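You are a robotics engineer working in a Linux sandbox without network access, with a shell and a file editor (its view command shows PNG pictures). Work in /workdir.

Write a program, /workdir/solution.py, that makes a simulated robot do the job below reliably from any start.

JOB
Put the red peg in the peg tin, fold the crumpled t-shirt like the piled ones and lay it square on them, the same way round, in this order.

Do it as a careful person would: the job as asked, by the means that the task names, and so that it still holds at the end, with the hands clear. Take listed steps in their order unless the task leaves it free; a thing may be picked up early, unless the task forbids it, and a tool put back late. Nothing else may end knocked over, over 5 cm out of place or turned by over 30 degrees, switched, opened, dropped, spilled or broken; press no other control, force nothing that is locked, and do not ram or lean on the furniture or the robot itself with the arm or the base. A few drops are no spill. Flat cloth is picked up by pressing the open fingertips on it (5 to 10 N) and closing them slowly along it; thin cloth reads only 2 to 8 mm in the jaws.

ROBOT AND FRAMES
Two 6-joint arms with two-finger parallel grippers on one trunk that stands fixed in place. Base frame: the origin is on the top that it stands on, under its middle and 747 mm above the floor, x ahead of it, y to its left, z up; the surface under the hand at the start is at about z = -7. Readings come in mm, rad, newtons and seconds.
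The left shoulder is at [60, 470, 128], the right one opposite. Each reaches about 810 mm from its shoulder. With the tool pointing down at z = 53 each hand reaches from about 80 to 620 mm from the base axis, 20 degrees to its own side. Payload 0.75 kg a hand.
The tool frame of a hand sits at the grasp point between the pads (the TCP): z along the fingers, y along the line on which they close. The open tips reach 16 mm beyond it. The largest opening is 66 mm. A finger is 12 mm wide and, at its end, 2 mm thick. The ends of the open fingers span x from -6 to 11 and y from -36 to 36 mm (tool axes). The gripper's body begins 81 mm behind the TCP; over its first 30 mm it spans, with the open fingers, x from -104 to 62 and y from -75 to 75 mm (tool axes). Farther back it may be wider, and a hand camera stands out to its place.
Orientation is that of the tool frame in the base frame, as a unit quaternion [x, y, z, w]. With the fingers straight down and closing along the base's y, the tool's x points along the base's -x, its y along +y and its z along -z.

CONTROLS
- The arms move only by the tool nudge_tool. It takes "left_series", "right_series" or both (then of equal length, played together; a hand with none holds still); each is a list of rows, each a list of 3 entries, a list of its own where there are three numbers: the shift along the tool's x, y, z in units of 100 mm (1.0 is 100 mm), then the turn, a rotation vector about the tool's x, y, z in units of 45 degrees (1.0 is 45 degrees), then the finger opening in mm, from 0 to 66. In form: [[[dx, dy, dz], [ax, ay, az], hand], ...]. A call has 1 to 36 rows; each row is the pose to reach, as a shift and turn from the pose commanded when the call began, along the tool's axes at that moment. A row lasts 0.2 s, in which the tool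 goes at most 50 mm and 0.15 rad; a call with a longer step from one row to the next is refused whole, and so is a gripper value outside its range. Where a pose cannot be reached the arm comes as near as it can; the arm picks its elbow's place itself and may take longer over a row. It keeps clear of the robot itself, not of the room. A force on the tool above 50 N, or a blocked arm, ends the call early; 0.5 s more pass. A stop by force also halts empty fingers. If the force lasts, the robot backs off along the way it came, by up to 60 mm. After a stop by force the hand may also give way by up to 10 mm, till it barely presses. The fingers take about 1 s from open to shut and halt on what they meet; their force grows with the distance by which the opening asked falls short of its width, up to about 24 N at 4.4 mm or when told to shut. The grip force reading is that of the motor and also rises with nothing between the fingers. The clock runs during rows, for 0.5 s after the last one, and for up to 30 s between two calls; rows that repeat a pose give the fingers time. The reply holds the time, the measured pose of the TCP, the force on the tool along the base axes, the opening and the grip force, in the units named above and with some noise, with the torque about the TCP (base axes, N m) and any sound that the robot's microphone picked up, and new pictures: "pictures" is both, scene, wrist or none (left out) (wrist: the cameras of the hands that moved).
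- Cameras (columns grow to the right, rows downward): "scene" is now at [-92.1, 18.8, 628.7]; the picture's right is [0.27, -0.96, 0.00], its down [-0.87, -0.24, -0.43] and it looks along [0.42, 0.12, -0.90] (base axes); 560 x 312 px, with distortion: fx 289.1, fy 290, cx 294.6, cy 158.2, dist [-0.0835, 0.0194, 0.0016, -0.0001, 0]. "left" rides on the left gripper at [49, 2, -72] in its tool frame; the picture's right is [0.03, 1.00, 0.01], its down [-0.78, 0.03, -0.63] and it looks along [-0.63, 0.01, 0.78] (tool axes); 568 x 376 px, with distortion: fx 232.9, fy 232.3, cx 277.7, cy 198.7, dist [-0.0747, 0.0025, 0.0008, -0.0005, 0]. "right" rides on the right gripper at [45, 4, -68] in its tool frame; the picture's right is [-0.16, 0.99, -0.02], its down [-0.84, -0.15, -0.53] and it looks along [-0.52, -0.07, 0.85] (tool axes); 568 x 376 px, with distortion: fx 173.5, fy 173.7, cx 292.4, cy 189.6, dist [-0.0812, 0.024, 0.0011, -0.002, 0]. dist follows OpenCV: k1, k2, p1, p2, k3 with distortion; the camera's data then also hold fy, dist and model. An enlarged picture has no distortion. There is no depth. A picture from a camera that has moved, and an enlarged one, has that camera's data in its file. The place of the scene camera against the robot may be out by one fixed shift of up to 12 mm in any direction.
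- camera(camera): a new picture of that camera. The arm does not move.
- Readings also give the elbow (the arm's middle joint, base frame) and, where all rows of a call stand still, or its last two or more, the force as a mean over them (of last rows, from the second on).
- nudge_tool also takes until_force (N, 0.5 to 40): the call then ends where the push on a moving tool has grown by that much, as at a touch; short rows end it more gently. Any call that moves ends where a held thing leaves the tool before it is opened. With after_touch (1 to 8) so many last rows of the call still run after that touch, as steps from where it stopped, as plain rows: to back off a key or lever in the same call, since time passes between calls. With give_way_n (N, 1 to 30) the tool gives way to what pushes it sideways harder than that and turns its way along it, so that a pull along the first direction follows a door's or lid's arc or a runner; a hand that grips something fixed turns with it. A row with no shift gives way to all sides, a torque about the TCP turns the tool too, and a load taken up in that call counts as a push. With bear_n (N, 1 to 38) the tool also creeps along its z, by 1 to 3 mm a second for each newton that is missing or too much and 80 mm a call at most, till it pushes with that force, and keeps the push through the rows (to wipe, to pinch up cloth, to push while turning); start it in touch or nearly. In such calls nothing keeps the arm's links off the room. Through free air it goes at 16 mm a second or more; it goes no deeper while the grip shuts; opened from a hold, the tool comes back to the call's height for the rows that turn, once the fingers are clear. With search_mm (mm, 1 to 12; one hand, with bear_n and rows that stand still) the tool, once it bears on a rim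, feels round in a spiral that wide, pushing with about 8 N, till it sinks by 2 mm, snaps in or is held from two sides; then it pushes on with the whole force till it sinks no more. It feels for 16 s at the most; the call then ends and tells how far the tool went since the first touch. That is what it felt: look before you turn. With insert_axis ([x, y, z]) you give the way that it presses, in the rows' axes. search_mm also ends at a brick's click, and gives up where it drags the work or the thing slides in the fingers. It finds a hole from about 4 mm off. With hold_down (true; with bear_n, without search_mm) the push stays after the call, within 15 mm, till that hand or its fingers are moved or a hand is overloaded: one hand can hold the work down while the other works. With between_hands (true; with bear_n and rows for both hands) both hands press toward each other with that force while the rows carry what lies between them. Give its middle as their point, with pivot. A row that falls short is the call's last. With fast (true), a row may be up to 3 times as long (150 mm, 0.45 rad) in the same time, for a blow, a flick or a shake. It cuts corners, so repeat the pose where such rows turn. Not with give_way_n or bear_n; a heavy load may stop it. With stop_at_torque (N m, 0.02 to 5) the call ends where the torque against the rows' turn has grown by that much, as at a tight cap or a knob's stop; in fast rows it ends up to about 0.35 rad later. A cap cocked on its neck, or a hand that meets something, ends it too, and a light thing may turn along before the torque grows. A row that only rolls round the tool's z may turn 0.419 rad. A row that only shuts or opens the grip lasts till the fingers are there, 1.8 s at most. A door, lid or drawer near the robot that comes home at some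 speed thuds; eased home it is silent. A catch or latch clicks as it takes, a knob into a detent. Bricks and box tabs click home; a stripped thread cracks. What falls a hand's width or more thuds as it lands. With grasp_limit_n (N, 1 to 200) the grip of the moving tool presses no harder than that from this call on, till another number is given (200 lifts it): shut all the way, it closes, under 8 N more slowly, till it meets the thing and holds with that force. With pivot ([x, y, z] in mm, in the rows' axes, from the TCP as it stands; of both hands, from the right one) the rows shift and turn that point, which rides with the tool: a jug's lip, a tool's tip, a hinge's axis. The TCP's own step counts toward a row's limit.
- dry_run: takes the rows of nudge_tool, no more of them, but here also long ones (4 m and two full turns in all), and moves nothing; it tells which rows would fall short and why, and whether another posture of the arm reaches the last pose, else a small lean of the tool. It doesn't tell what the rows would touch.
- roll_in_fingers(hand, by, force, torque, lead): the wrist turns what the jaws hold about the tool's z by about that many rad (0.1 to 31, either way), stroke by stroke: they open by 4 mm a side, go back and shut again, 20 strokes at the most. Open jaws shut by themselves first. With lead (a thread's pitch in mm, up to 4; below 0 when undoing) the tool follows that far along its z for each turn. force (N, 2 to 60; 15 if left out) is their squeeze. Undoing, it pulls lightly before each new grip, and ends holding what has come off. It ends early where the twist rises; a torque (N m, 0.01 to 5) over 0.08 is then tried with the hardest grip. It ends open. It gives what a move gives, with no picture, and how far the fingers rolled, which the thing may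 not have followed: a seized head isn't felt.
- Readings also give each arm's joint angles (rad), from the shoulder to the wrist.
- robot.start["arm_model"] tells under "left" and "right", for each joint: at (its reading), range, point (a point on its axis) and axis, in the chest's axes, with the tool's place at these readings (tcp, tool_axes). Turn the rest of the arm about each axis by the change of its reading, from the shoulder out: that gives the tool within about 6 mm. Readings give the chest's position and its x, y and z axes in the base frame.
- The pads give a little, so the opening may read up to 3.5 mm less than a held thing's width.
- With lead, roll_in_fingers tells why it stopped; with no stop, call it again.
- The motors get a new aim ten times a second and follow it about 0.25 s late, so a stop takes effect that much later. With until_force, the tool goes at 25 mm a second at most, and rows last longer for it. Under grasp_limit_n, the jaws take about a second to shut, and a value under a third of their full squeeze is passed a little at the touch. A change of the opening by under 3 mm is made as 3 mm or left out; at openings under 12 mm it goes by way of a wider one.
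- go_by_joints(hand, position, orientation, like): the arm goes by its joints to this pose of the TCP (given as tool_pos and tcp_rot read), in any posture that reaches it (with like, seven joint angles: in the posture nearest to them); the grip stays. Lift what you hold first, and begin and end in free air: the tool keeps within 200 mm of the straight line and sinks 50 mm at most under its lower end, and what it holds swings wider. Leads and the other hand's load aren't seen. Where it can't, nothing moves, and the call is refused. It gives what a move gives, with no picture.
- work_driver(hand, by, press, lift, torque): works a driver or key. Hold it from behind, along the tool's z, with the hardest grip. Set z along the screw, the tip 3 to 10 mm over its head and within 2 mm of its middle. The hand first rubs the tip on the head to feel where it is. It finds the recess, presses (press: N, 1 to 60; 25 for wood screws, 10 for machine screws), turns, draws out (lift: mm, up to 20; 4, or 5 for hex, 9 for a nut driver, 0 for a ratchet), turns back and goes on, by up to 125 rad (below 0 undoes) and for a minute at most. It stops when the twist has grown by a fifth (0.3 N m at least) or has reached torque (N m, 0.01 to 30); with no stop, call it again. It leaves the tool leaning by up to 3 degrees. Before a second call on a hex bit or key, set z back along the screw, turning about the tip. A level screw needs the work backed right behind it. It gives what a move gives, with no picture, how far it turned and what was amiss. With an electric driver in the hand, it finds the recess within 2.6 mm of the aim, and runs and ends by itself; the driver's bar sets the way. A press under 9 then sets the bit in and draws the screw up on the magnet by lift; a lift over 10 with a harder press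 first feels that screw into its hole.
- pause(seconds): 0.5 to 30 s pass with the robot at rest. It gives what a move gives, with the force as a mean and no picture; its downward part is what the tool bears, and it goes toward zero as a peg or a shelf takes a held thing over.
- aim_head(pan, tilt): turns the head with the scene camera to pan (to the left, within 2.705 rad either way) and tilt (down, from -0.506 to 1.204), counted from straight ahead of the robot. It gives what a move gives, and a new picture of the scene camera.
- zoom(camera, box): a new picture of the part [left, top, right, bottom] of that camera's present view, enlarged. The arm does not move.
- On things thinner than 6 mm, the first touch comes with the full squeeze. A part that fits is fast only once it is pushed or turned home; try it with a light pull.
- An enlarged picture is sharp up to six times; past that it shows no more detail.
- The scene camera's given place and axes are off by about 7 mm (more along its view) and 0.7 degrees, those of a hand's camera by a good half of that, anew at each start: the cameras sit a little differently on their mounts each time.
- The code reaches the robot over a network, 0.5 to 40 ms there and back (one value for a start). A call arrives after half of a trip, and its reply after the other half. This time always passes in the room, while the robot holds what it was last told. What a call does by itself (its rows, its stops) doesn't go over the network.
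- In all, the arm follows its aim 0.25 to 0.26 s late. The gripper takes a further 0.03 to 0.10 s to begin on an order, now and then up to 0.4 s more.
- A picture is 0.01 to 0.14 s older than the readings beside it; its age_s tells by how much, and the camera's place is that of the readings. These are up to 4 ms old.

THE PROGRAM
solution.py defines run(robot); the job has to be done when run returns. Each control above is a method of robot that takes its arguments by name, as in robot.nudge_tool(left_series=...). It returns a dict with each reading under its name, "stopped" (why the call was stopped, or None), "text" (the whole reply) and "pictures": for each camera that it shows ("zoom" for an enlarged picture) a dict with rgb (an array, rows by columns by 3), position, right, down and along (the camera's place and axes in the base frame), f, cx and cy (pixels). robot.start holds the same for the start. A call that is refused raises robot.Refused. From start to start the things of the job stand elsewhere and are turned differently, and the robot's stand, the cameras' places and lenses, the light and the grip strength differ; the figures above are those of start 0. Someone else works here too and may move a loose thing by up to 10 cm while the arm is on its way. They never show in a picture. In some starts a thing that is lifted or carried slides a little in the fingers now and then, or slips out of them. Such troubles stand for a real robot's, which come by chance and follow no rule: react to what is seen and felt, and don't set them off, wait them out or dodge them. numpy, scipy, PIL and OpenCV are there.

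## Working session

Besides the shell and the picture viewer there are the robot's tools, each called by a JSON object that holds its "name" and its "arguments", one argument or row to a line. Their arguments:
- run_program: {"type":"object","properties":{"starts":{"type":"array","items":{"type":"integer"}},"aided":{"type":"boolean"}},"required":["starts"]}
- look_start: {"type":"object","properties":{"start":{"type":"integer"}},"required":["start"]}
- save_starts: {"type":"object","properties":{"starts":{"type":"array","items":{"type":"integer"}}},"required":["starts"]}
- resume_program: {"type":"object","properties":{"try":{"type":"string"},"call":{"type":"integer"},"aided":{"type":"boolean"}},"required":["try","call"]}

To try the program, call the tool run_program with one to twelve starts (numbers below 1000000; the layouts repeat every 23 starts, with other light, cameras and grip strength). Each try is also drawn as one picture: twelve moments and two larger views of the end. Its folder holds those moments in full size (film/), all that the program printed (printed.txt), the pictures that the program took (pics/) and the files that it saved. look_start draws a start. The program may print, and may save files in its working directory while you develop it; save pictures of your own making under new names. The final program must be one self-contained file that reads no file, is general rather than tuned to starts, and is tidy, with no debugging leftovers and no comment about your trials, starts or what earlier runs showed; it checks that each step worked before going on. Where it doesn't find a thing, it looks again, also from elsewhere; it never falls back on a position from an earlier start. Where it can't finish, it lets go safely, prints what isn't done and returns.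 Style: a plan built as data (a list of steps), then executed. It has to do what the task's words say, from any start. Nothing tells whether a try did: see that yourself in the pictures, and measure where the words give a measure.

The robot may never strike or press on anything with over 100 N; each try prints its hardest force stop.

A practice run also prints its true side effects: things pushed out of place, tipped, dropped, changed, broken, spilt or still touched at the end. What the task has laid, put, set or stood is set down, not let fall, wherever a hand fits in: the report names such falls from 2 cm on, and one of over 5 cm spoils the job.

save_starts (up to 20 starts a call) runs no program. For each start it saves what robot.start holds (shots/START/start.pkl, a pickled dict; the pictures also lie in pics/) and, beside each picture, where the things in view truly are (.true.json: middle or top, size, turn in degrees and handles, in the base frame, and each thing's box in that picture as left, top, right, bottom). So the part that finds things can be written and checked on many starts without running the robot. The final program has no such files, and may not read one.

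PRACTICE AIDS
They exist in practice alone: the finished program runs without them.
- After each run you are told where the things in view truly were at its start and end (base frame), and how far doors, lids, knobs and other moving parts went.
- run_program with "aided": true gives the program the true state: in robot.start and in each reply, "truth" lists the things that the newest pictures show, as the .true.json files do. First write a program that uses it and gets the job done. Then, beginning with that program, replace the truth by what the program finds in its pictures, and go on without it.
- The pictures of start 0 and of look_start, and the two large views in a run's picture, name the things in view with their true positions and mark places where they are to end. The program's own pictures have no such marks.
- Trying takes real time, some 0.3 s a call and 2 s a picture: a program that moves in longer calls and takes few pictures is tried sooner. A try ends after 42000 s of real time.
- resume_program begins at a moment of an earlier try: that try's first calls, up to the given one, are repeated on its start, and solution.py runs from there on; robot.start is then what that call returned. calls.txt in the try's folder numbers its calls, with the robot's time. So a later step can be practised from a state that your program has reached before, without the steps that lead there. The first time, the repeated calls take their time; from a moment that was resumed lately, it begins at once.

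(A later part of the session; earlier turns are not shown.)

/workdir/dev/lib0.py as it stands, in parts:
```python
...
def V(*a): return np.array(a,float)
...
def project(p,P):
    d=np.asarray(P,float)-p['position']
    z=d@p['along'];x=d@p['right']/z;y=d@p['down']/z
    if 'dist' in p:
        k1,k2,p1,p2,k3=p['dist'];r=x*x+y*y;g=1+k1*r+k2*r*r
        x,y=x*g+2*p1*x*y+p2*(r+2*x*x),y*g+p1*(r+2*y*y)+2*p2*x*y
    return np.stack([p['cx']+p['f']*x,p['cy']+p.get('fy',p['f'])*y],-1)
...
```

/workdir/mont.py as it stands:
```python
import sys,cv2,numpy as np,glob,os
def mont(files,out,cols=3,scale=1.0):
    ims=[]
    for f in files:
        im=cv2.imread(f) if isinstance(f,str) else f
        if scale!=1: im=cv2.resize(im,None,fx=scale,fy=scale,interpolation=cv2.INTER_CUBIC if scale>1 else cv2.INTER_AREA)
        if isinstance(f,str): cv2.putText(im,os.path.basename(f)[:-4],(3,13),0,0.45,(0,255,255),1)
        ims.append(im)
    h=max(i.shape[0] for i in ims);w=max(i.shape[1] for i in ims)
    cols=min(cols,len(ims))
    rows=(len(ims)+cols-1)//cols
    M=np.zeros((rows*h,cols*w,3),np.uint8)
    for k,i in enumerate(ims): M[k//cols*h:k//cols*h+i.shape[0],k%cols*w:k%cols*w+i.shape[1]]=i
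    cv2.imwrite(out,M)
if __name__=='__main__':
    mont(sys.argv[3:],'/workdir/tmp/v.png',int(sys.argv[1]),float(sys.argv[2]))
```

```bash
cd /workdir; cat > tmp/c.py <<'E'
import sys; sys.path[:0]=['dev','.']
from lib0 import *
import mont
from scipy.optimize import least_squares
def find_tip(pic,P,R):
    """wedge template"""
    z,y=R.apply([0,0,1]),R.apply([0,1,0]);tip=P+16*z
    u0=project(pic,tip)
    f=cv2.GaussianBlur(pic['rgb'].astype(np.float32),(0,0),1.0)
    warm=(f[...,0]-f[...,2])
    K=np.zeros((161,161),np.float32)
    def poly(pts): return np.round((project(pic,np.array(pts))-u0+80)*16).astype(np.int32)
    w=np.zeros((161,161),np.uint8)
    cv2.fillPoly(w,[poly([tip+1.5*y,tip-22*z+SL*22*y+1.5*y,tip-22*z-SL*22*y-1.5*y,tip-1.5*y])],1,shift=4)
    big=np.zeros_like(w);cv2.fillPoly(big,[poly([tip+1.5*y,tip-60*z+(SL*60+1.5)*y,tip-60*z-(SL*60+1.5)*y,tip-1.5*y])],1,shift=4)
    ring=(cv2.dilate(w,cv2.getStructuringElement(2,(17,17)))>0)&(big==0)
    inner=(w>0)&(cv2.erode(big,cv2.getStructuringElement(2,(17,17)))==0)
    K[ring]=1/ring.sum();K[inner]=-1/inner.sum()
    S=cv2.filter2D(warm,-1,K)
    v,u=np.unravel_index(S.argmax(),S.shape)
    return V(u,v),S.max()/(np.percentile(warm,80)-np.percentile(warm,5))
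SL=0.48
ims=[]
for s in [0,5,6,7,8,12,19,20]:
    shots,views,tr=pickle.load(open(f'runs/014_start{s}/log.pkl','rb'))
    D=[]
    for i,(h,tag,P,Q,J,pic) in enumerate(shots):
        R=Rot.from_quat(Q);uv,sc=find_tip(pic,P,R)
        D.append((h,tag,P+16*R.apply([0,0,1]),pic,uv,sc))
        if i in(1,4,7,19,21,24,30,40):
            im=pic['rgb'][:,:,::-1].copy();cv2.circle(im,tuple(uv.astype(int)),3,(0,255,255),-1);ims.append(im[20:280,120:440])
    def res(x,raw=False):
        out=[];E=Rot.from_rotvec(x[3:6]/1000)
        for h,tag,T,pic,uv,sc in D:
            q=dict(pic,position=pic['position']+x[:3],**{k:E.apply(pic[k]) for k in('right','down','along')})
            T=T+(x[6:9] if h=='left' else -x[6:9])
            out.append((project(q,T)-uv)*((T-q['position'])@q['along'])/q['f'])
        if raw: return np.array(out)
        return np.r_[np.ravel(out)/2,x[:3]/10,x[3:6]/12,x[6:9]/3]
    x=least_squares(res,np.zeros(9),loss='soft_l1').x
    e=np.linalg.norm(res(x,1),axis=1)
    print(s,x,'raw',np.median(np.linalg.norm(res(0*x,1),axis=1)).round(1),'minscore',min(d[5] for d in D).round(2));print('   ',e.round().astype(int))
mont.mont(ims,'tmp/v.png',8,0.55)
E
python3 tmp/c.py
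```

```text
0 [ 84.3  11.1 -79.4  22.6   3.9   0.5  21.7   9.6 -22.6] raw 49.8 minscore 0.2
    [ 22   4  93  13   8   8  85  27 147   4   4  82   7  62  60  42  39  41  58  64  81  10  66  36  38  77  44  81  30  69  92  18  88  19  35  21  21  37  52  40  40 109 110]
5 [  9.2   6.3 -20.1  19.4 -19.6  -2.9  -4.1   7.6   5. ] raw 33.2 minscore 0.36
    [ 10  10  21  56  44  14  15   4   4   4   1  54  55  32  32  34  94 102  26  83 105  12  74  67  70  70  18  26  28  37  31  33  19   8  73  21  23  80  52  28  99]
6 [46.7  2.3 -9.6  4.   0.9 13.6  8.4  8.4  0.5] raw 47.5 minscore 0.25
    [ 89   7   7  92  16 144  57   8  86   8   7   7   5  50  50  30  26  27   8  98  62  14  85 142 143  35  19 134  13  26  28  38  38  39  13   0   3  28 100  76  94  58  32]
7 [ 138.8   -3.  -187.1  120.1  -29.9  -87.4    3.9    2.1   -0.5] raw 57.7 minscore 0.28
    [ 64  46  50  77  54  71  23  35 115  39  18  83  25  18  45  40  43  45  54  63  58  60  34  35  31  10  31 112  59 135  50  66  18  24  30  89  83  46  53  33  47  53  60]
8 [  23.7  113.9 -119.6 -224.4  -71.1    0.3  -21.9   11.9   19.3] raw 39.9 minscore 0.21
    [ 71  22  16  73  57  51  41  20  94  35  36 100  39  65  21  23  11   5  48  93  53 119  39  31  59  28   3   6  48  56  48  82 152  97  29  25  52  28   9  42  61  68 104]
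12 [  30.6   50.8 -219.   -75.9 -226.9    8.8    3.5   -0.4   -0.6] raw 71.7 minscore 0.24
    [ 50  21  65  39  26  93  67 152 145  31   7  12  59  42  62  65  67  70   7  32 132 122  86  18  18  55  16  16  48  25  68  45 198 146  48  38  29  10  43   3  52 132 151]
19 [ 28.   11.4 -65.8  53.1 -55.5 -18.7 -47.6  -7.9  48.9] raw 57.4 minscore 0.31
    [ 91  23  25  95  27  57  55  37  38   9  82  83  48  55  57  48  94  93  53  86 115 105  37   1   3 164 132 128   9 127  65  25  35  76  21   3   6  95 107  90  87  30  34]
20 [ 40.5  25.2 -66.9  58.9 -29.4 -53.2  30.   15.  -17.3] raw 51.4 minscore 0.3
    [  9   6   6  17  15  13 104  94 137  10   7   8  12  76  77  39  49 130  72  57  15  48  39  26  41 123  29  82  17  14  27  21  69   6  42  25  27  35  55  33  38  83  86]
```

View /workdir/tmp/v.png

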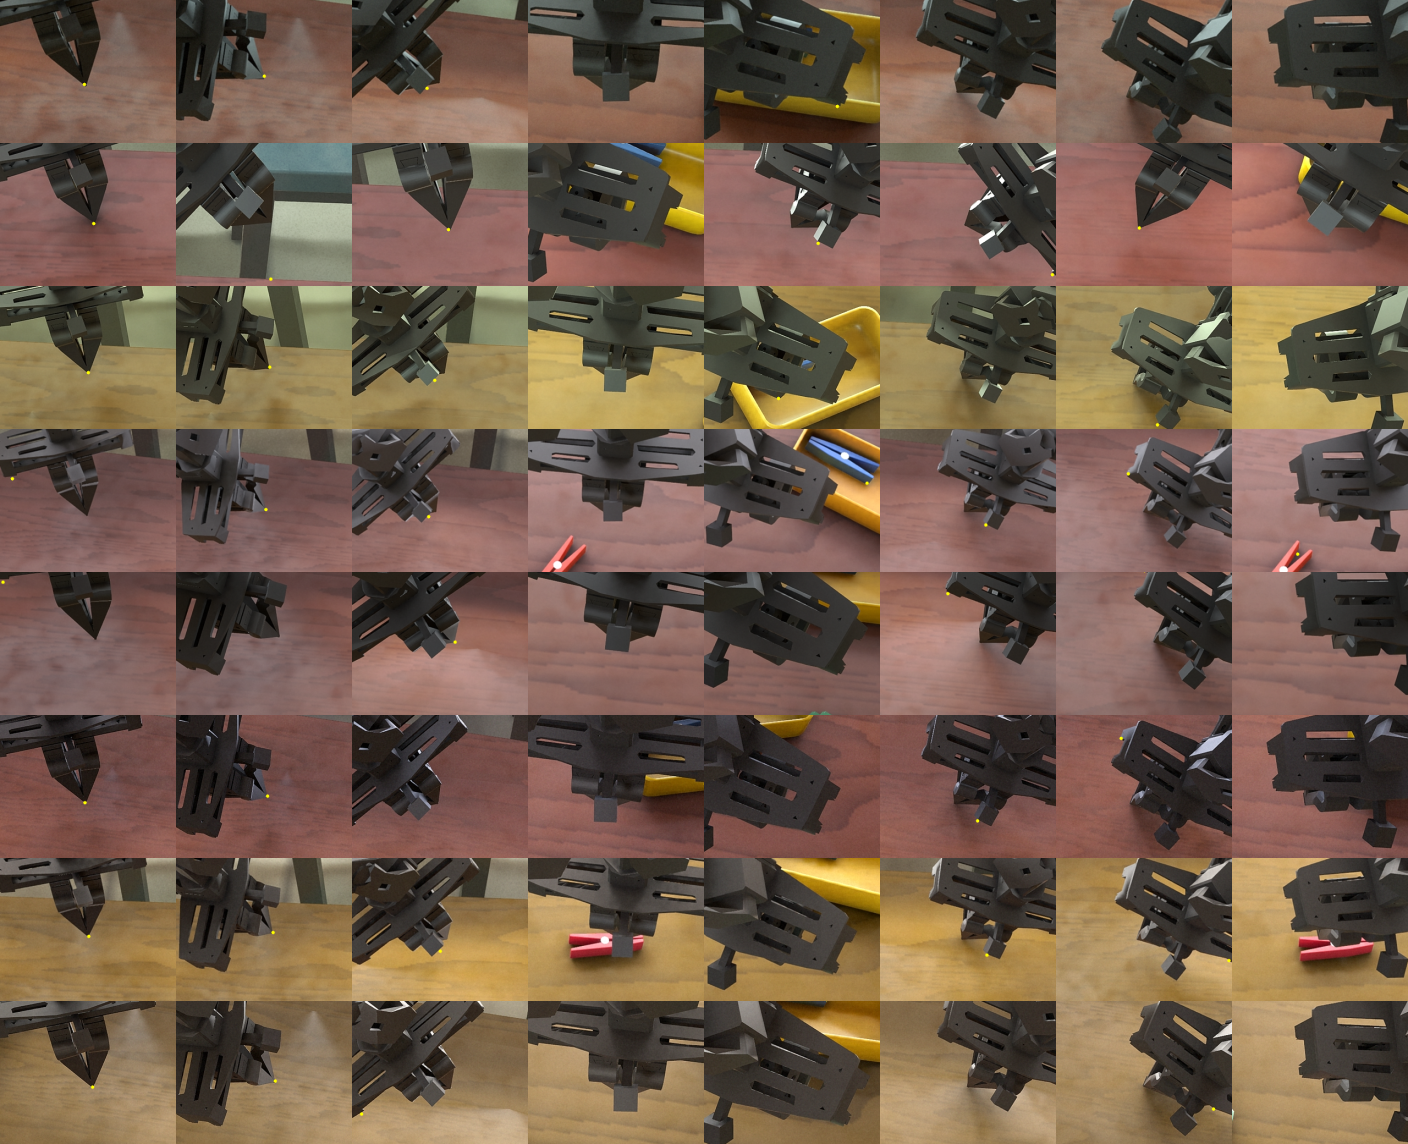

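```bash
cd /workdir; mkdir -p src
cat > src/10_motion.py <<'E'


# ---------------------------------------------------------------- geometry

HANDS = ("left", "right")
SIDE = {"left": 1.0, "right": -1.0}
UP = np.array([0.0, 0.0, 1.0])
FINGERS_DOWN = Rotation.from_quat([0, 1, 0, 0])
TIP = 16.0  # from the TCP to the fingertips
WIDE = 66.0  # largest opening
ROW_S = 0.2


class Trouble(Exception):
    """A step did not work."""


def vec(*values):
    return np.array(values, float)


def unit(v):
    v = np.asarray(v, float)
    return v / max(np.linalg.norm(v), 1e-9)


def at(xy, z):
    return vec(xy[0], xy[1], z)


def heading(v):
    return np.degrees(np.arctan2(v[1], v[0]))


def direction(degrees):
    return vec(np.cos(np.radians(degrees)), np.sin(np.radians(degrees)))


def wrap(degrees, period=360.0):
    return (degrees + period / 2) % period - period / 2


def pointing(yaw, lean=0.0, toward=None):
    """Fingers down, closing across the heading `yaw`, with the tips leaned to the heading `toward`."""
    d = direction(yaw if toward is None else toward)
    tilt = Rotation.from_rotvec(np.radians(lean) * vec(d[1], -d[0], 0))
    return tilt * Rotation.from_euler("z", yaw, degrees=True) * FINGERS_DOWN


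# ---------------------------------------------------------------- arms

Way = namedtuple("Way", "tip rot opening", defaults=(None, None, None))
Posture = namedtuple("Posture", "stretch roll bend spin")


class Arms:
    """Moves the fingertips through poses given in the base frame."""

    def __init__(self, robot):
        self.robot = robot
        self.reading = robot.start
        self.shoulder, self.links, self.aim = {}, {}, {}
        for hand in HANDS:
            model = robot.start["arm_model"][hand]
            chain = np.array([model["point"][i] for i in (1, 3, 5)] + [model["tcp"]])
            self.shoulder[hand] = chain[0] + robot.start["chest position"]
            self.links[hand] = np.linalg.norm(np.diff(chain, axis=0), axis=1)
            self.aim[hand] = Way(self.tip(hand), self.rot(hand), min(self.opening(hand), WIDE))

    def rot(self, hand):
        return Rotation.from_quat(self.reading[hand + "_tcp_rot"])

    def tip(self, hand):
        return self.reading[hand + "_tool_pos"] + TIP * self.rot(hand).apply(UP)

    def opening(self, hand):
        return self.reading[hand + "_opening"]

    def bearing(self, hand, point):
        """Heading from the shoulder to a point."""
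        return heading(np.asarray(point[:2]) - self.shoulder[hand][:2])

    def posture(self, hand, tip, rot):
        """Stretch of the arm (1 is straight) and its wrist angles in a pose, elbow up."""
        upper, fore, palm = self.links[hand]
        _, across, along = rot.as_matrix().T
        wrist = tip - (palm + TIP) * along - self.shoulder[hand]
        span = np.linalg.norm(wrist)
        out = unit(at(wrist, 0))
        hinge = np.cross(UP, out)
        rise = np.arcsin(wrist[2] / span) + np.arccos(
            np.clip((upper**2 + span**2 - fore**2) / (2 * upper * span), -1, 1))
        forearm = unit(wrist - upper * (np.cos(rise) * out + np.sin(rise) * UP))
        axis = unit(np.cross(forearm, along))
        return Posture(span / (upper + fore),
                       np.arctan2(np.cross(hinge, axis) @ forearm, hinge @ axis),
                       np.arccos(np.clip(forearm @ along, -1, 1)),
                       np.arctan2(np.cross(axis, across) @ along, axis @ across))

    def reaches(self, hand, tip, rot):
        p = self.posture(hand, tip, rot)
        return p.stretch < 0.965 and abs(p.roll) < 1.7 and 0.3 < p.bend < 2.05 and abs(p.spin) < 2.8

    def leaning(self, hand, tip, yaw=None, least=0.0):
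        """The pose with the smallest lean away from the shoulder that reaches `tip`."""
        tip = np.asarray(tip, float)
        toward = self.bearing(hand, tip)
        for lean in np.arange(least, 100, 2.0):
            rot = pointing(toward if yaw is None else yaw, lean, toward)
            if self.reaches(hand, tip, rot):
                return Way(tip, rot)
        raise Trouble(f"the {hand} hand cannot reach {np.round(tip)}")

    def move(self, ways, speed=220.0, **options):
        """Go through waypoints ({hand: Way or list of Ways}); unset fields stay as they are."""
        ways = {h: w if isinstance(w, list) else [w] for h, w in ways.items()}
        now = {h: self.aim[h] for h in ways}
        rows = []
        for leg in zip(*ways.values()):
            goal = {h: Way(*(old if new is None else new for old, new in zip(now[h], w)))
                    for h, w in zip(ways, leg)}
            shift = {h: goal[h].tip - now[h].tip for h in ways}
            turn = {h: (goal[h].rot * now[h].rot.inv()).as_rotvec() for h in ways}
            count = max(1, *(int(np.ceil(max(np.linalg.norm(shift[h]) / (speed * ROW_S),
                                             np.linalg.norm(turn[h]) / 0.145))) for h in ways))
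            rows += [{h: Way(now[h].tip + part * shift[h],
                             Rotation.from_rotvec(part * turn[h]) * now[h].rot, goal[h].opening)
                      for h in ways} for part in np.arange(1, count + 1) / count]
            now = rows[-1]
        for first in range(0, len(rows), 36):
            if not self.play(rows[first:first + 36], **options):
                return False
        return True

    def play(self, rows, **options):
        """One call of nudge_tool; True if it ran to its end."""
        series = {}
        for hand in rows[0]:
            back = self.aim[hand].rot.inv()
            series[hand + "_series"] = [
                [((back.apply(w.tip - self.aim[hand].tip - TIP * w.rot.apply(UP)) + TIP * UP) / 100).tolist(),
                 ((back * w.rot).as_rotvec() / (np.pi / 4)).tolist(), float(w.opening)]
                for w in (row[hand] for row in rows)]
        self.reading = self.robot.nudge_tool(**series, **options)
        text = self.reading["text"]
        whole = not self.reading["stopped"] and "out of reach" not in text
        for hand, last in rows[-1].items():
            if whole:
                self.aim[hand] = last
            elif "on the row's line" in text:
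                start = self.aim[hand].tip
                line = unit(last.tip - start)
                self.aim[hand] = last._replace(tip=start + line * ((self.tip(hand) - start) @ line))
            else:
                self.aim[hand] = Way(self.tip(hand), self.rot(hand), last.opening)
        return whole

    def grip(self, hands, opening):
        self.move({h: Way(opening=opening) for h in hands})

    def lag(self, hand):
        """How far the fingertips rest from where they were sent."""
        return self.tip(hand) - self.aim[hand].tip
E
cat > src/00_head.py <<'E'
"""Put the red peg in its tin, fold the crumpled t-shirt and lay it on the pile."""

from collections import namedtuple

import cv2
import numpy as np
from scipy.optimize import least_squares
from scipy.spatial.transform import Rotation
E
cat > dev/dbg0.py <<'E'

import os,time,pickle
np.set_printoptions(precision=1,suppress=True,linewidth=200)
T0=time.time()
LOG=open('log.txt','w')
def log(*a): print(*a,file=LOG,flush=True)
def prep(robot):
    if 'left_tool_pos' not in robot.start: robot.start=robot.pause(seconds=0.5)
    if 'arm_model' not in robot.start:
        robot.start['arm_model']=pickle.load(open('/workdir/shots/0/start.pkl','rb'))['arm_model']
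def shirt(r):
    for t in r.get('truth',[]):
        if t['name']=='green t-shirt': return t
def say(A,msg):
    r=A.reading
    ex=[l for l in r['text'].split('\n') if not l.startswith(('left_','right_','chest','head','t:','left joints','right joints','stops so'))]
    log(f"t={r['t']} real={time.time()-T0:.0f} {msg}",[e[:90] for e in ex])
    log('   ',*[f"{h[0]} {A.tip(h)} lag{A.lag(h)} o{r[h+'_opening']}/{r[h+'_finger_force']}" for h in HANDS])
    t=shirt(r)
    if t: log('     shirt',np.array(t['own_corners']+[t['neck']]).astype(int).tolist(),t['lies_open'],t['top_z'])
def proj0(p,P):
    d=np.asarray(P,float)-p['position']
    z=d@p['along']
    return np.stack([p['cx']+p['f']*(d@p['right'])/z,p['cy']+p['f']*(d@p['down'])/z],-1)
NS=[0]
def shot(A,name,box=[130,45,450,223],off=(-6,5),x=(640,40),y=(400,-200),s=1.25):
    r=A.robot.zoom(camera='scene',box=box);p=r['pictures']['zoom'];t=shirt(r);NS[0]+=1
    X,Y=np.meshgrid(np.arange(x[0],x[1],-s),np.arange(y[0],y[1],-s),indexing='ij')
    uv=proj0(p,np.stack([X+off[0],Y+off[1],X*0-5],-1)).astype(np.float32)
    im=cv2.remap(p['rgb'],uv[...,0],uv[...,1],cv2.INTER_CUBIC)[:,:,::-1].copy()
    for a in range(-200,800,100):
        for c in range(-600,800,100): cv2.circle(im,(int((y[0]-c)/s),int((x[0]-a)/s)),2 if a==300 or c==0 else 1,(255,255,0),-1)
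    for q in (t['own_corners']+[t['neck']] if t else ()): cv2.circle(im,(int((y[0]-q[1])/s),int((x[0]-q[0])/s)),2,(0,0,255),-1)
    cv2.imwrite(f'top_{NS[0]:02d}_{name}.png',im)
TZ=-7
def touch(A,h,xy):
    for _ in range(3):
        e=A.lag(h)
        A.move({h:Way(at(np.array(xy)-e[:2],TZ-20))},speed=25,until_force=5)
        if A.tip(h)[2]<TZ+12: break
def pinch(A,T,opening=36,hover=12):
    A.move({h:[Way(at(xy,TZ+70),R,opening),Way(at(xy,TZ+hover+10))] for h,(xy,R) in T.items()})
    A.move({h:Way(at(np.array(xy)-A.lag(h)[:2],TZ+hover)) for h,(xy,R) in T.items()});say(A,'hover')
    for h,(xy,R) in T.items(): touch(A,h,xy)
    say(A,'touch');A.grip(T,0);say(A,'shut')
def park(A,hands=HANDS):
    P={'left':(280,540,250),'right':(300,-420,250)}
    A.move({h:[Way(A.aim[h].tip+90*UP),A.leaning(h,P[h])] for h in hands});say(A,'park')
E
cat > dev/e5.py <<'E'
def run(robot):
    prep(robot);A=Arms(robot)
    pinch(A,{'left':((220,275),pointing(-45,20)),'right':((223,-27),pointing(45,30))},opening=40)
    def both(x,z,lean,y=125,w=152): return {h:A.leaning(h,(x,y+SIDE[h]*w,z),yaw=-SIDE[h]*70,least=lean) for h in HANDS}
    def go(*W): A.move({h:[w[h] for w in W] for h in HANDS})
    go(both(300,250,30),both(230,480,55),both(100,480,55));say(A,'up');robot.camera(camera='scene')
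    go(both(150,410,50),both(320,200,25),both(500,50,0),both(570,5,0));say(A,'laid');shot(A,'held')
    A.grip(HANDS,30)
    park(A);shot(A,'laid')
E
cat > mk0.sh <<'E'
cat src/00_head.py src/10_motion.py dev/dbg0.py dev/$1.py > solution.py
E
sh mk0.sh e5
```

```text
(no output)
```

{"name": "resume_program", "arguments": {
  "try": "010_start0",
  "call": 27,
  "aided": true
}}

```text
start 0: the program ran to its end; ended at 69 s after 12 calls; force stops 0; side effects: none; picture: runs/015_start0/film.png
truly, at the start (base frame, mm): red peg middle [97.0, -36.0, 1.0], turned 22.0 degrees; peg tin top [259.0, -184.0, -3.0], turned -94.0 degrees; green t-shirt middle [123.0, 217.0, 18.0], its own corners (two of the hem, then the upper outer ends) [[137.0, 205.0, -6.0], [124.0, 270.0, -6.0], [116.0, 312.0, -2.0], [160.0, 126.0, -6.0]], the middle of its top edge [161.0, 325.0, -6.0], 24% lying open; blue peg middle [279.0, -161.0, 5.0], turned -94.0 degrees; peg tin middle [259.0, -184.0, 10.0], turned -94.0 degrees; washing basket middle [462.0, 547.0, 30.0], turned 11.0 degrees; folded green t-shirt middle [36.0, -235.0, 24.0], turned -93.0 degrees; folded green t-shirt middle [47.0, -231.0, 3.0], turned -95.0 degrees
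truly, at the end (base frame, mm): red peg middle [97.0, -36.0, 1.0], turned 22.0 degrees; peg tin top [259.0, -184.0, -3.0], turned -94.0 degrees; green t-shirt middle [323.0, -5.0, 5.0], its own corners (two of the hem, then the upper outer ends) [[282.0, -13.0, 21.0], [564.0, -23.0, -3.0], [268.0, -27.0, -6.0], [300.0, 87.0, 4.0]], the middle of its top edge [193.0, -82.0, 3.0], 41% lying open; washing basket middle [462.0, 547.0, 30.0], turned 11.0 degrees; peg tin middle [259.0, -184.0, 10.0], turned -94.0 degrees; blue peg middle [279.0, -161.0, 5.0], turned -94.0 degrees; folded green t-shirt middle [36.0, -235.0, 24.0], turned -93.0 degrees; folded green t-shirt middle [47.0, -231.0, 3.0], turned -95.0 degrees
```

```bash
cd /workdir; R=$(ls -d runs/* | tail -1); cat $R/log.txt; python3 mont.py 3 1 $(ls $R/pics/*scene.png | tail -1) $R/top*
```

```text
t=53.0 real=114 hover []
    l [221.3 275.3   8. ] lag[11.2  6.4  3. ] o40.1/0.0 r [222.6 -25.9  10.8] lag[12.9 -2.9  5.8] o40.3/0.1
     shirt [[220, 275, -4], [223, -27, -6], [504, -113, 2], [503, 301, -6], [396, 107, -1]] 0.67 33.0
t=56.4 real=132 touch ['stopped in row 7 (right hand): the force on the tool changed by as much as was asked; the ']
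    l [220.4 275.3  -4.6] lag[10.7  6.5 -0.4] o40.3/0.7 r [223.8 -22.8  -2.9] lag[14.1  0.4 -0. ] o40.3/0.2
     shirt [[220, 275, -4], [223, -26, -6], [504, -113, 2], [503, 301, -6], [396, 107, -1]] 0.67 33.0
t=57.7 real=139 shut []
    l [221.6 276.4  -4.3] lag[11.9  7.7 -0.1] o1.7/23.9 r [223.6 -22.8  -3. ] lag[13.9  0.4 -0.1] o2.2/24.4
     shirt [[222, 276, -4], [216, -19, -6], [504, -114, 1], [503, 301, -6], [396, 107, -1]] 0.67 33.0
t=59.1 real=149 up ['stopped in row 2 (left hand): the held thing left the tool; the commanded pose is now the ']
    l [236.5 278.4  54.6] lag[0. 0. 0.] o0.0/17.1 r [241.8 -29.6  50.1] lag[0. 0. 0.] o2.2/24.0
     shirt [[221, 274, -5], [237, -27, 48], [504, -114, 1], [503, 301, -6], [396, 107, -1]] 0.66 63.0
t=64.5 real=190 laid []
    l [563.7 274.    2.3] lag[-6.3 -3.  -2.7] o0.0/18.0 r [565.  -22.9   5.5] lag[-5.   4.1  0.5] o1.9/23.7
     shirt [[282, -13, 23], [563, -24, 1], [267, -28, -6], [300, 87, 3], [193, -82, 4]] 0.41 45.0
t=69.3 real=213 park []
    l [280.6 539.7 247.1] lag[ 0.6 -0.3 -2.9] o30.0/0.1 r [ 304.9 -419.2  245.8] lag[ 4.9  0.8 -4.2] o30.0/0.0
     shirt [[282, -13, 21], [564, -23, -3], [268, -27, -6], [300, 87, 4], [193, -82, 3]] 0.41 45.0
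```

View /workdir/tmp/v.png

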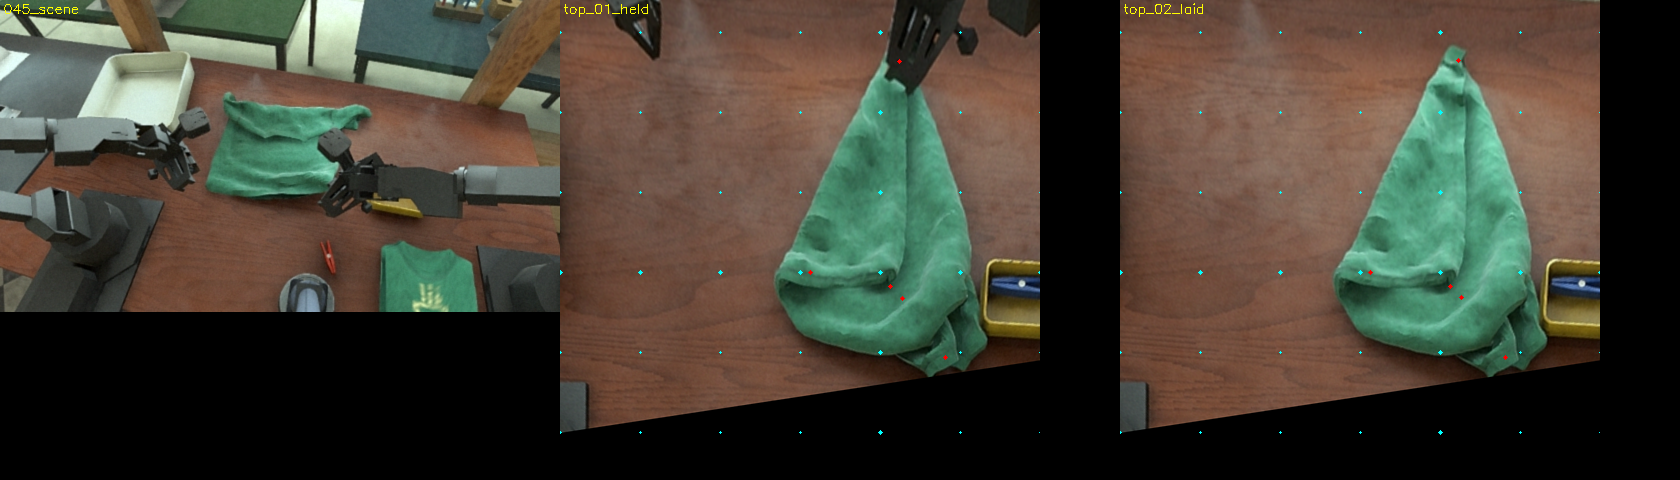

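```bash
cd /workdir; cat > dev/e5.py <<'E'
def run(robot):
    prep(robot);A=Arms(robot)
    for h in HANDS: A.aim[h]=A.aim[h]._replace(opening=0)
    def both(x,z,lean,y=120,w=205,yaw=None): return {h:A.leaning(h,(x,y+SIDE[h]*w,z),yaw=yaw,least=lean) for h in HANDS}
    def go(*W): return A.move({h:[w[h] for w in W] for h in HANDS})
    go(both(510,350,40),both(500,280,30),both(360,130,10),both(260,50,0),both(180,15,0));say(A,'laid')
    A.grip(HANDS,40);park(A)
    A.reading=robot.aim_head(pan=0.15,tilt=1.05);shot(A,'sleevelay')
    c=np.array(shirt(A.reading)['own_corners'])[:2,:2];v=unit(c[0]-c[1]);u=vec(v[1],-v[0]);a=heading(u)
    P={'left':c[0]-14*v-4*u,'right':c[1]+14*v-4*u}
    def level(h,p,yaw):
        for lean in sorted(range(-44,45,4),key=abs):
            if A.reaches(h,at(p,70),pointing(yaw,lean)) and A.reaches(h,at(p,-10),pointing(yaw,lean)): return pointing(yaw,lean)
    pinch(A,{h:(P[h],level(h,P[h],a)) for h in HANDS},opening=40)
    w=np.linalg.norm(P['left']-P['right'])/2-8
    ok=go(both(400,250,10,w=w,yaw=0),both(230,470,55,w=w,yaw=0),both(110,470,55,w=w,yaw=0));say(A,'up');robot.camera(camera='scene')
    if not ok: return
    go(both(150,410,50,w=w,yaw=0),both(320,200,10,w=w,yaw=0),both(490,50,0,w=w,yaw=0),both(565,3,0,w=w,yaw=0));say(A,'laid')
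    A.grip(HANDS,30)
    park(A);shot(A,'laid')
E
sh mk0.sh e5
```

```text
(no output)
```

{"name": "resume_program", "arguments": {
  "try": "009_start0",
  "call": 23,
  "aided": true
}}

```text
start 0: the program ran to its end; ended at 70 s after 16 calls; force stops 0; side effects: none; picture: runs/016_start0/film.png
truly, at the start (base frame, mm): red peg middle [97.0, -36.0, 1.0], turned 22.0 degrees; peg tin top [259.0, -184.0, -3.0], turned -94.0 degrees; green t-shirt middle [123.0, 217.0, 18.0], its own corners (two of the hem, then the upper outer ends) [[137.0, 205.0, -6.0], [124.0, 270.0, -6.0], [116.0, 312.0, -2.0], [160.0, 126.0, -6.0]], the middle of its top edge [161.0, 325.0, -6.0], 24% lying open; blue peg middle [279.0, -161.0, 5.0], turned -94.0 degrees; peg tin middle [259.0, -184.0, 10.0], turned -94.0 degrees; washing basket middle [462.0, 547.0, 30.0], turned 11.0 degrees; folded green t-shirt middle [36.0, -235.0, 24.0], turned -93.0 degrees; folded green t-shirt middle [47.0, -231.0, 3.0], turned -95.0 degrees
truly, at the end (base frame, mm): red peg middle [97.0, -36.0, 1.0], turned 22.0 degrees; peg tin top [259.0, -184.0, -3.0], turned -94.0 degrees; green t-shirt middle [349.0, 122.0, -2.0], its own corners (two of the hem, then the upper outer ends) [[576.0, 270.0, -5.0], [572.0, -29.0, 1.0], [270.0, -65.0, -6.0], [243.0, 279.0, -6.0]], the middle of its top edge [152.0, 127.0, -5.0], 91% lying open; washing basket middle [462.0, 547.0, 30.0], turned 11.0 degrees; peg tin middle [259.0, -184.0, 10.0], turned -94.0 degrees; blue peg middle [279.0, -161.0, 5.0], turned -94.0 degrees; folded green t-shirt middle [36.0, -235.0, 24.0], turned -93.0 degrees; folded green t-shirt middle [47.0, -231.0, 3.0], turned -95.0 degrees
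```

```bash
cd /workdir; R=$(ls -d runs/* | tail -1); cat $R/log.txt; python3 mont.py 3 1 $(ls $R/pics/*scene.png | tail -1) $R/top*; tail -2 $R/calls.txt
```

```text
t=41.8 real=61 laid []
    l [186.5 326.6  17.4] lag[6.5 1.6 2.4] o4.1/23.9 r [188.6 -81.5  16.6] lag[8.6 3.5 1.6] o1.2/1.3
     shirt [[428, 344, -5], [479, 44, 4], [189, -81, 43], [174, 336, 14], [240, 160, -1]] 0.68 57.0
t=45.8 real=78 park []
    l [279.6 537.8 246.7] lag[-0.4 -2.2 -3.3] o40.1/0.1 r [ 297.  -419.7  252.5] lag[-3.   0.3  2.5] o40.3/0.0
     shirt [[428, 344, -5], [478, 44, 4], [181, -84, -6], [175, 351, 5], [240, 160, -1]] 0.71 42.0
t=51.4 real=83 hover []
    l [426.  328.7  11.7] lag[6.2 0.9 6.7] o40.1/0.2 r [473.2  53.6   8.8] lag[10.5 -1.9  3.8] o40.3/0.0
     shirt [[428, 344, -5], [478, 44, 4], [181, -84, -6], [175, 351, 5], [240, 160, -1]] 0.71 42.0
t=54.9 real=103 touch ['stopped in row 6 (right hand): the force on the tool changed by as much as was asked; the ']
    l [426.5 328.6  -6.7] lag[6.6 0.6 0.1] o40.1/0.0 r [473.7  54.1  -4. ] lag[11.4 -2.3 -0.8] o40.3/0.3
     shirt [[429, 343, -5], [478, 45, 5], [181, -84, -6], [175, 351, 5], [240, 160, -1]] 0.71 42.0
t=56.9 real=118 shut []
    l [426.5 326.4  -5.7] lag[ 6.6 -1.7  1.1] o3.1/23.7 r [469.2  58.2  -3.4] lag[ 6.9  1.8 -0.3] o3.6/23.8
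     shirt [[431, 328, -5], [466, 66, 8], [181, -84, -6], [176, 353, 3], [240, 160, -1]] 0.69 42.0
t=60.8 real=143 up []
    l [106.  255.5 464.4] lag[-4.   5.4 -5.6] o3.1/24.1 r [111.6  -4.3 464.4] lag[ 1.6  5.8 -5.6] o3.6/23.8
     shirt [[103, 258, 466], [119, -5, 466], [102, -38, 125], [76, 294, 135], [55, 125, 69]] 0.2 480.0
t=64.9 real=167 laid []
    l [569.  247.5   4.6] lag[ 4.  -2.5  1.6] o3.1/24.4 r [569.3 -10.8  10.4] lag[ 4.3 -0.7  7.4] o3.4/23.7
     shirt [[574, 248, 7], [569, -8, 14], [269, -65, -6], [242, 279, -6], [152, 127, -5]] 0.9 27.0
t=69.6 real=179 park []
    l [283.2 544.1 245.1] lag[ 3.2  4.1 -4.9] o30.0/0.0 r [ 308.7 -419.3  252.7] lag[8.7 0.7 2.7] o30.5/0.1
     shirt [[576, 270, -5], [572, -29, 1], [270, -65, -6], [243, 279, -6], [152, 127, -5]] 0.91 27.0
38 69.6 s nudge_tool
39 69.6 s zoom
```

View /workdir/tmp/v.png

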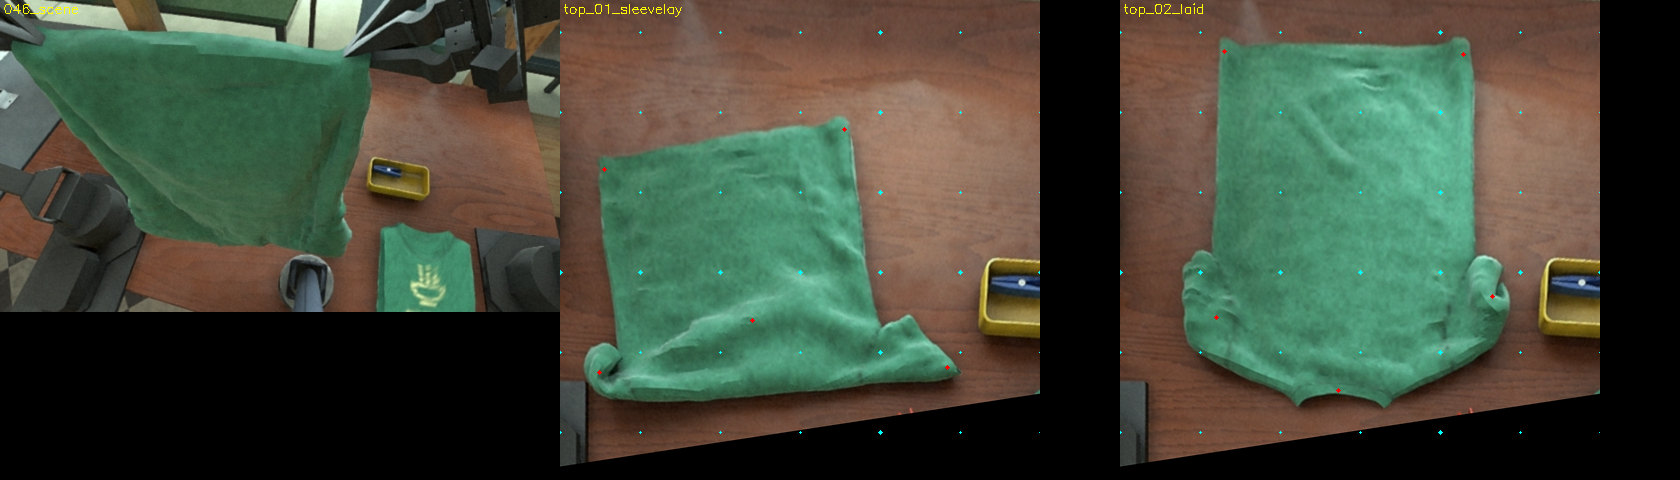

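```bash
cd /workdir
cat >> dev/dbg0.py <<'E'
def level(A,h,p,yaw,want=0):
    for lean in sorted(range(-44,49,4),key=lambda l:abs(l-want)):
        if A.reaches(h,at(p,70),pointing(yaw,lean)) and A.reaches(h,at(p,-10),pointing(yaw,lean)): return pointing(yaw,lean)
def arc(p,q,R0,R1,height,zend,n=6):
    rv=(R1*R0.inv()).as_rotvec();W=[]
    for i in range(1,n+1):
        a=np.pi*i/n;f=(1-np.cos(a))/2
        W.append(Way(at(vec(*p)*(1-f)+vec(*q)*f,TZ+8+height*np.sin(a)+(zend-8)*f),Rotation.from_rotvec(rv*i/n)*R0))
    return W
E
cat > dev/e6.py <<'E'
def run(robot):
    prep(robot);A=Arms(robot);cy=121
    def fold(h,x,d,x2,name):
        s=SIDE[h];p=(x,cy+s*d);q=(x2,cy+s*(2*94-d+6))
        R0=level(A,h,p,-s*90,16);R1=level(A,h,q,-s*90,-24)
        if R0 is None or R1 is None: R0=level(A,h,p,-s*60,16);R1=level(A,h,q,-s*60,-24)
        pinch(A,{h:(p,R0)},opening=40)
        A.move({h:arc(p,q,R0,R1,0.7*(d-94),12)});say(A,'folded')
        A.grip([h],36);park(A,[h]);shot(A,name)
    fold('left',240,187,245,'Lsleeve')
    fold('right',562,147,550,'Rhem')
    fold('left',562,147,562,'Lhem')
    fold('right',245,192,245,'Rsleeve')
E
sh mk0.sh e6
```

```text
(no output)
```

{"name": "resume_program", "arguments": {
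  "try": "016_start0",
  "call": 38,
  "aided": true
}}

```text
start 0: the program ran to its end; ended at 129 s after 32 calls; force stops 0; side effects: none; picture: runs/017_start0/film.png
truly, at the start (base frame, mm): red peg middle [97.0, -36.0, 1.0], turned 22.0 degrees; peg tin top [259.0, -184.0, -3.0], turned -94.0 degrees; green t-shirt middle [123.0, 217.0, 18.0], its own corners (two of the hem, then the upper outer ends) [[137.0, 205.0, -6.0], [124.0, 270.0, -6.0], [116.0, 312.0, -2.0], [160.0, 126.0, -6.0]], the middle of its top edge [161.0, 325.0, -6.0], 24% lying open; blue peg middle [279.0, -161.0, 5.0], turned -94.0 degrees; peg tin middle [259.0, -184.0, 10.0], turned -94.0 degrees; washing basket middle [462.0, 547.0, 30.0], turned 11.0 degrees; folded green t-shirt middle [36.0, -235.0, 24.0], turned -93.0 degrees; folded green t-shirt middle [47.0, -231.0, 3.0], turned -95.0 degrees
truly, at the end (base frame, mm): red peg middle [97.0, -36.0, 1.0], turned 22.0 degrees; peg tin top [259.0, -184.0, -3.0], turned -94.0 degrees; green t-shirt middle [353.0, 122.0, 2.0], its own corners (two of the hem, then the upper outer ends) [[532.0, 281.0, -5.0], [546.0, 100.0, 9.0], [247.0, 80.0, 14.0], [244.0, 152.0, 18.0]], the middle of its top edge [156.0, 115.0, -5.0], 55% lying open; washing basket middle [462.0, 547.0, 30.0], turned 11.0 degrees; peg tin middle [259.0, -184.0, 10.0], turned -94.0 degrees; blue peg middle [279.0, -161.0, 5.0], turned -94.0 degrees; folded green t-shirt middle [36.0, -235.0, 24.0], turned -93.0 degrees; folded green t-shirt middle [47.0, -231.0, 3.0], turned -95.0 degrees
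```

```bash
cd /workdir; R=$(ls -d runs/* | tail -1); grep -A2 "shut\|folded" $R/log.txt | grep -v "^--"; python3 mont.py 4 0.9 $R/top*; tail -2 $R/calls.txt
```

```text
t=81.0 real=211 shut []
    l [239.4 309.7  -6. ] lag[ 0.9  1.3 -0. ] o3.1/11.8 r [ 307.5 -419.4  252.4] lag[-1.4 -0.2 -0.4] o30.5/0.0
     shirt [[568, 278, -5], [571, -25, 4], [270, -65, -6], [240, 274, -6], [153, 129, -4]] 0.91 26.0
t=83.2 real=225 folded []
    l [247.1 135.1   3.7] lag[ 2.1  7.1 -1.3] o3.1/11.1 r [ 307.5 -419.5  252.4] lag[-1.4 -0.3 -0.4] o30.5/0.0
     shirt [[531, 276, -4], [571, -24, 4], [270, -65, -6], [244, 153, 10], [152, 126, -5]] 0.74 26.0
t=94.8 real=262 shut []
    l [277.6 538.  247.8] lag[-2.4 -2.  -2.2] o36.0/0.1 r [562.5 -23.2   4. ] lag[ 1.3 -1.2 -0.6] o2.6/23.8
     shirt [[533, 279, -4], [567, -11, -2], [284, -67, -6], [247, 150, 18], [155, 116, -5]] 0.74 29.0
t=96.5 real=270 folded []
    l [277.7 538.  247.8] lag[-2.3 -2.  -2.2] o36.0/0.1 r [556.4  68.9  13.8] lag[ 6.4 -5.1  8.8] o2.6/24.6
     shirt [[533, 279, -4], [557, 83, 10], [298, -68, -6], [247, 150, 18], [156, 113, -5]] 0.65 29.0
t=108.9 real=300 shut []
    l [560.3 266.5  -7.1] lag[-2.5 -3.5 -0.2] o0.0/18.5 r [ 298.  -421.   248.3] lag[-2.  -1.  -1.7] o35.5/0.0
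     shirt [[532, 280, -5], [564, 78, 9], [299, -68, -6], [247, 150, 18], [157, 113, -5]] 0.66 28.0
t=110.7 real=302 folded []
    l [558.5 168.3   7.1] lag[-3.5  0.3  2.1] o0.0/18.8 r [ 298.  -421.   248.3] lag[-2.  -1.  -1.7] o35.5/0.0
     shirt [[532, 280, -5], [564, 78, 9], [299, -68, -6], [247, 150, 18], [157, 113, -5]] 0.66 28.0
t=122.1 real=329 shut []
    l [275.1 535.8 245.3] lag[-4.9 -4.2 -4.7] o36.0/0.0 r [245.  -72.3  -1.3] lag[ 8.9  0.8 -0.1] o1.7/24.4
     shirt [[532, 280, -5], [557, 78, 9], [290, -74, -6], [247, 150, 18], [157, 113, -5]] 0.68 28.0
t=124.2 real=339 folded []
    l [275.1 535.8 245.3] lag[-4.9 -4.2 -4.7] o36.0/0.0 r [259.  115.6   6.2] lag[14.  -3.4  1.2] o1.7/24.3
     shirt [[532, 281, -5], [546, 100, 9], [239, 87, 6], [247, 150, 17], [156, 114, -5]] 0.55 28.0
69 129.0 s nudge_tool
70 129.0 s zoom
```

View /workdir/tmp/v.png

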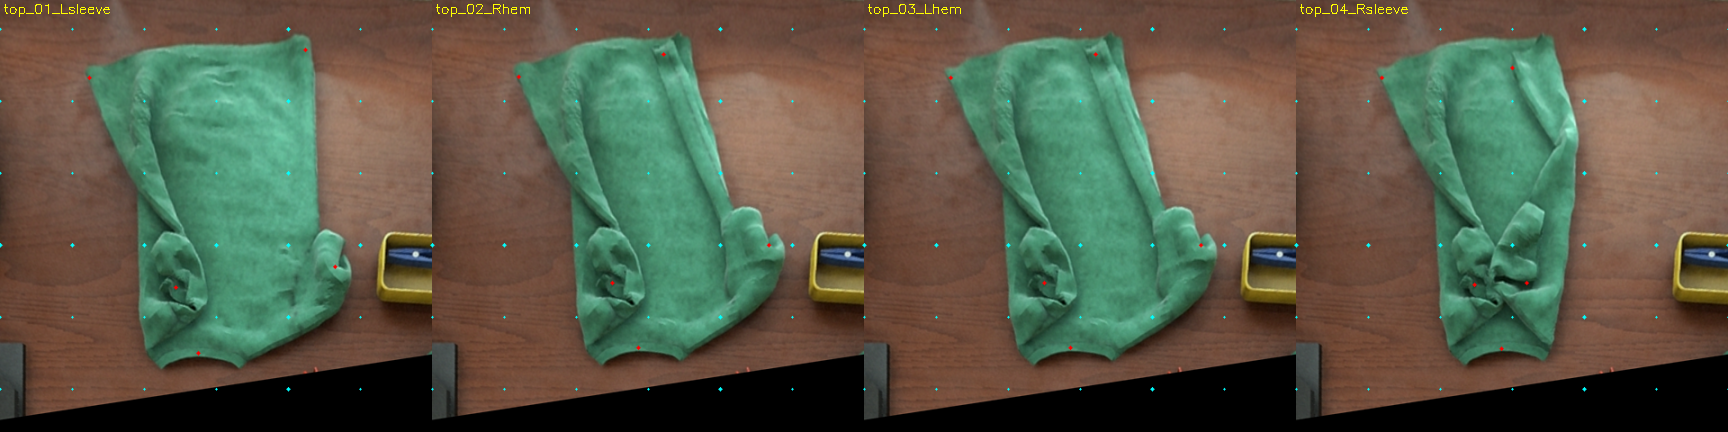

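```bash
cd /workdir
cat > dev/e6.py <<'E'
def run(robot):
    prep(robot);A=Arms(robot);cy=122
    def fold(h,p,q,name,op=30,height=0.85):
        s=SIDE[h]
        R0=level(A,h,p,0,0);R1=A.leaning(h,at(q,40),yaw=0).rot
        pinch(A,{h:(p,R0)},opening=op);robot.camera(camera=h)
        A.move({h:arc(p,q,R0,R1,height*abs(p[1]-q[1])/2,14)});say(A,'folded')
        A.grip([h],30);park(A,[h]);shot(A,name,box=[165,55,395,215],x=(620,100),y=(340,-100),s=1)
    fold('left',(250,cy+190),(252,cy+22),'Lsleeve',36)
    fold('right',(250,cy-196),(252,cy-16),'Rsleeve',36)
    c=shirt(A.reading)['own_corners'][0]
    fold('left',(c[0]-6,c[1]-5),(560,cy+48),'Lhem')
    c=shirt(A.reading)['own_corners'][1]
    fold('right',(c[0]-6,c[1]+5),(560,cy-48),'Rhem')
E
sh mk0.sh e6
```

```text
(no output)
```

{"name": "resume_program", "arguments": {
  "try": "016_start0",
  "call": 38,
  "aided": true
}}

```text
start 0: the program ran to its end; ended at 122 s after 36 calls; force stops 0; side effects: none; picture: runs/018_start0/film.png
truly, at the start (base frame, mm): red peg middle [97.0, -36.0, 1.0], turned 22.0 degrees; peg tin top [259.0, -184.0, -3.0], turned -94.0 degrees; green t-shirt middle [123.0, 217.0, 18.0], its own corners (two of the hem, then the upper outer ends) [[137.0, 205.0, -6.0], [124.0, 270.0, -6.0], [116.0, 312.0, -2.0], [160.0, 126.0, -6.0]], the middle of its top edge [161.0, 325.0, -6.0], 24% lying open; blue peg middle [279.0, -161.0, 5.0], turned -94.0 degrees; peg tin middle [259.0, -184.0, 10.0], turned -94.0 degrees; washing basket middle [462.0, 547.0, 30.0], turned 11.0 degrees; folded green t-shirt middle [36.0, -235.0, 24.0], turned -93.0 degrees; folded green t-shirt middle [47.0, -231.0, 3.0], turned -95.0 degrees
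truly, at the end (base frame, mm): red peg middle [97.0, -36.0, 1.0], turned 22.0 degrees; peg tin top [259.0, -184.0, -3.0], turned -94.0 degrees; green t-shirt middle [349.0, 130.0, 0.0], its own corners (two of the hem, then the upper outer ends) [[573.0, 180.0, 11.0], [560.0, 90.0, 12.0], [278.0, 92.0, 4.0], [235.0, 180.0, 14.0]], the middle of its top edge [153.0, 134.0, -5.0], 56% lying open; washing basket middle [462.0, 547.0, 30.0], turned 11.0 degrees; peg tin middle [259.0, -184.0, 10.0], turned -94.0 degrees; blue peg middle [279.0, -161.0, 5.0], turned -94.0 degrees; folded green t-shirt middle [36.0, -235.0, 24.0], turned -93.0 degrees; folded green t-shirt middle [47.0, -231.0, 3.0], turned -95.0 degrees
```

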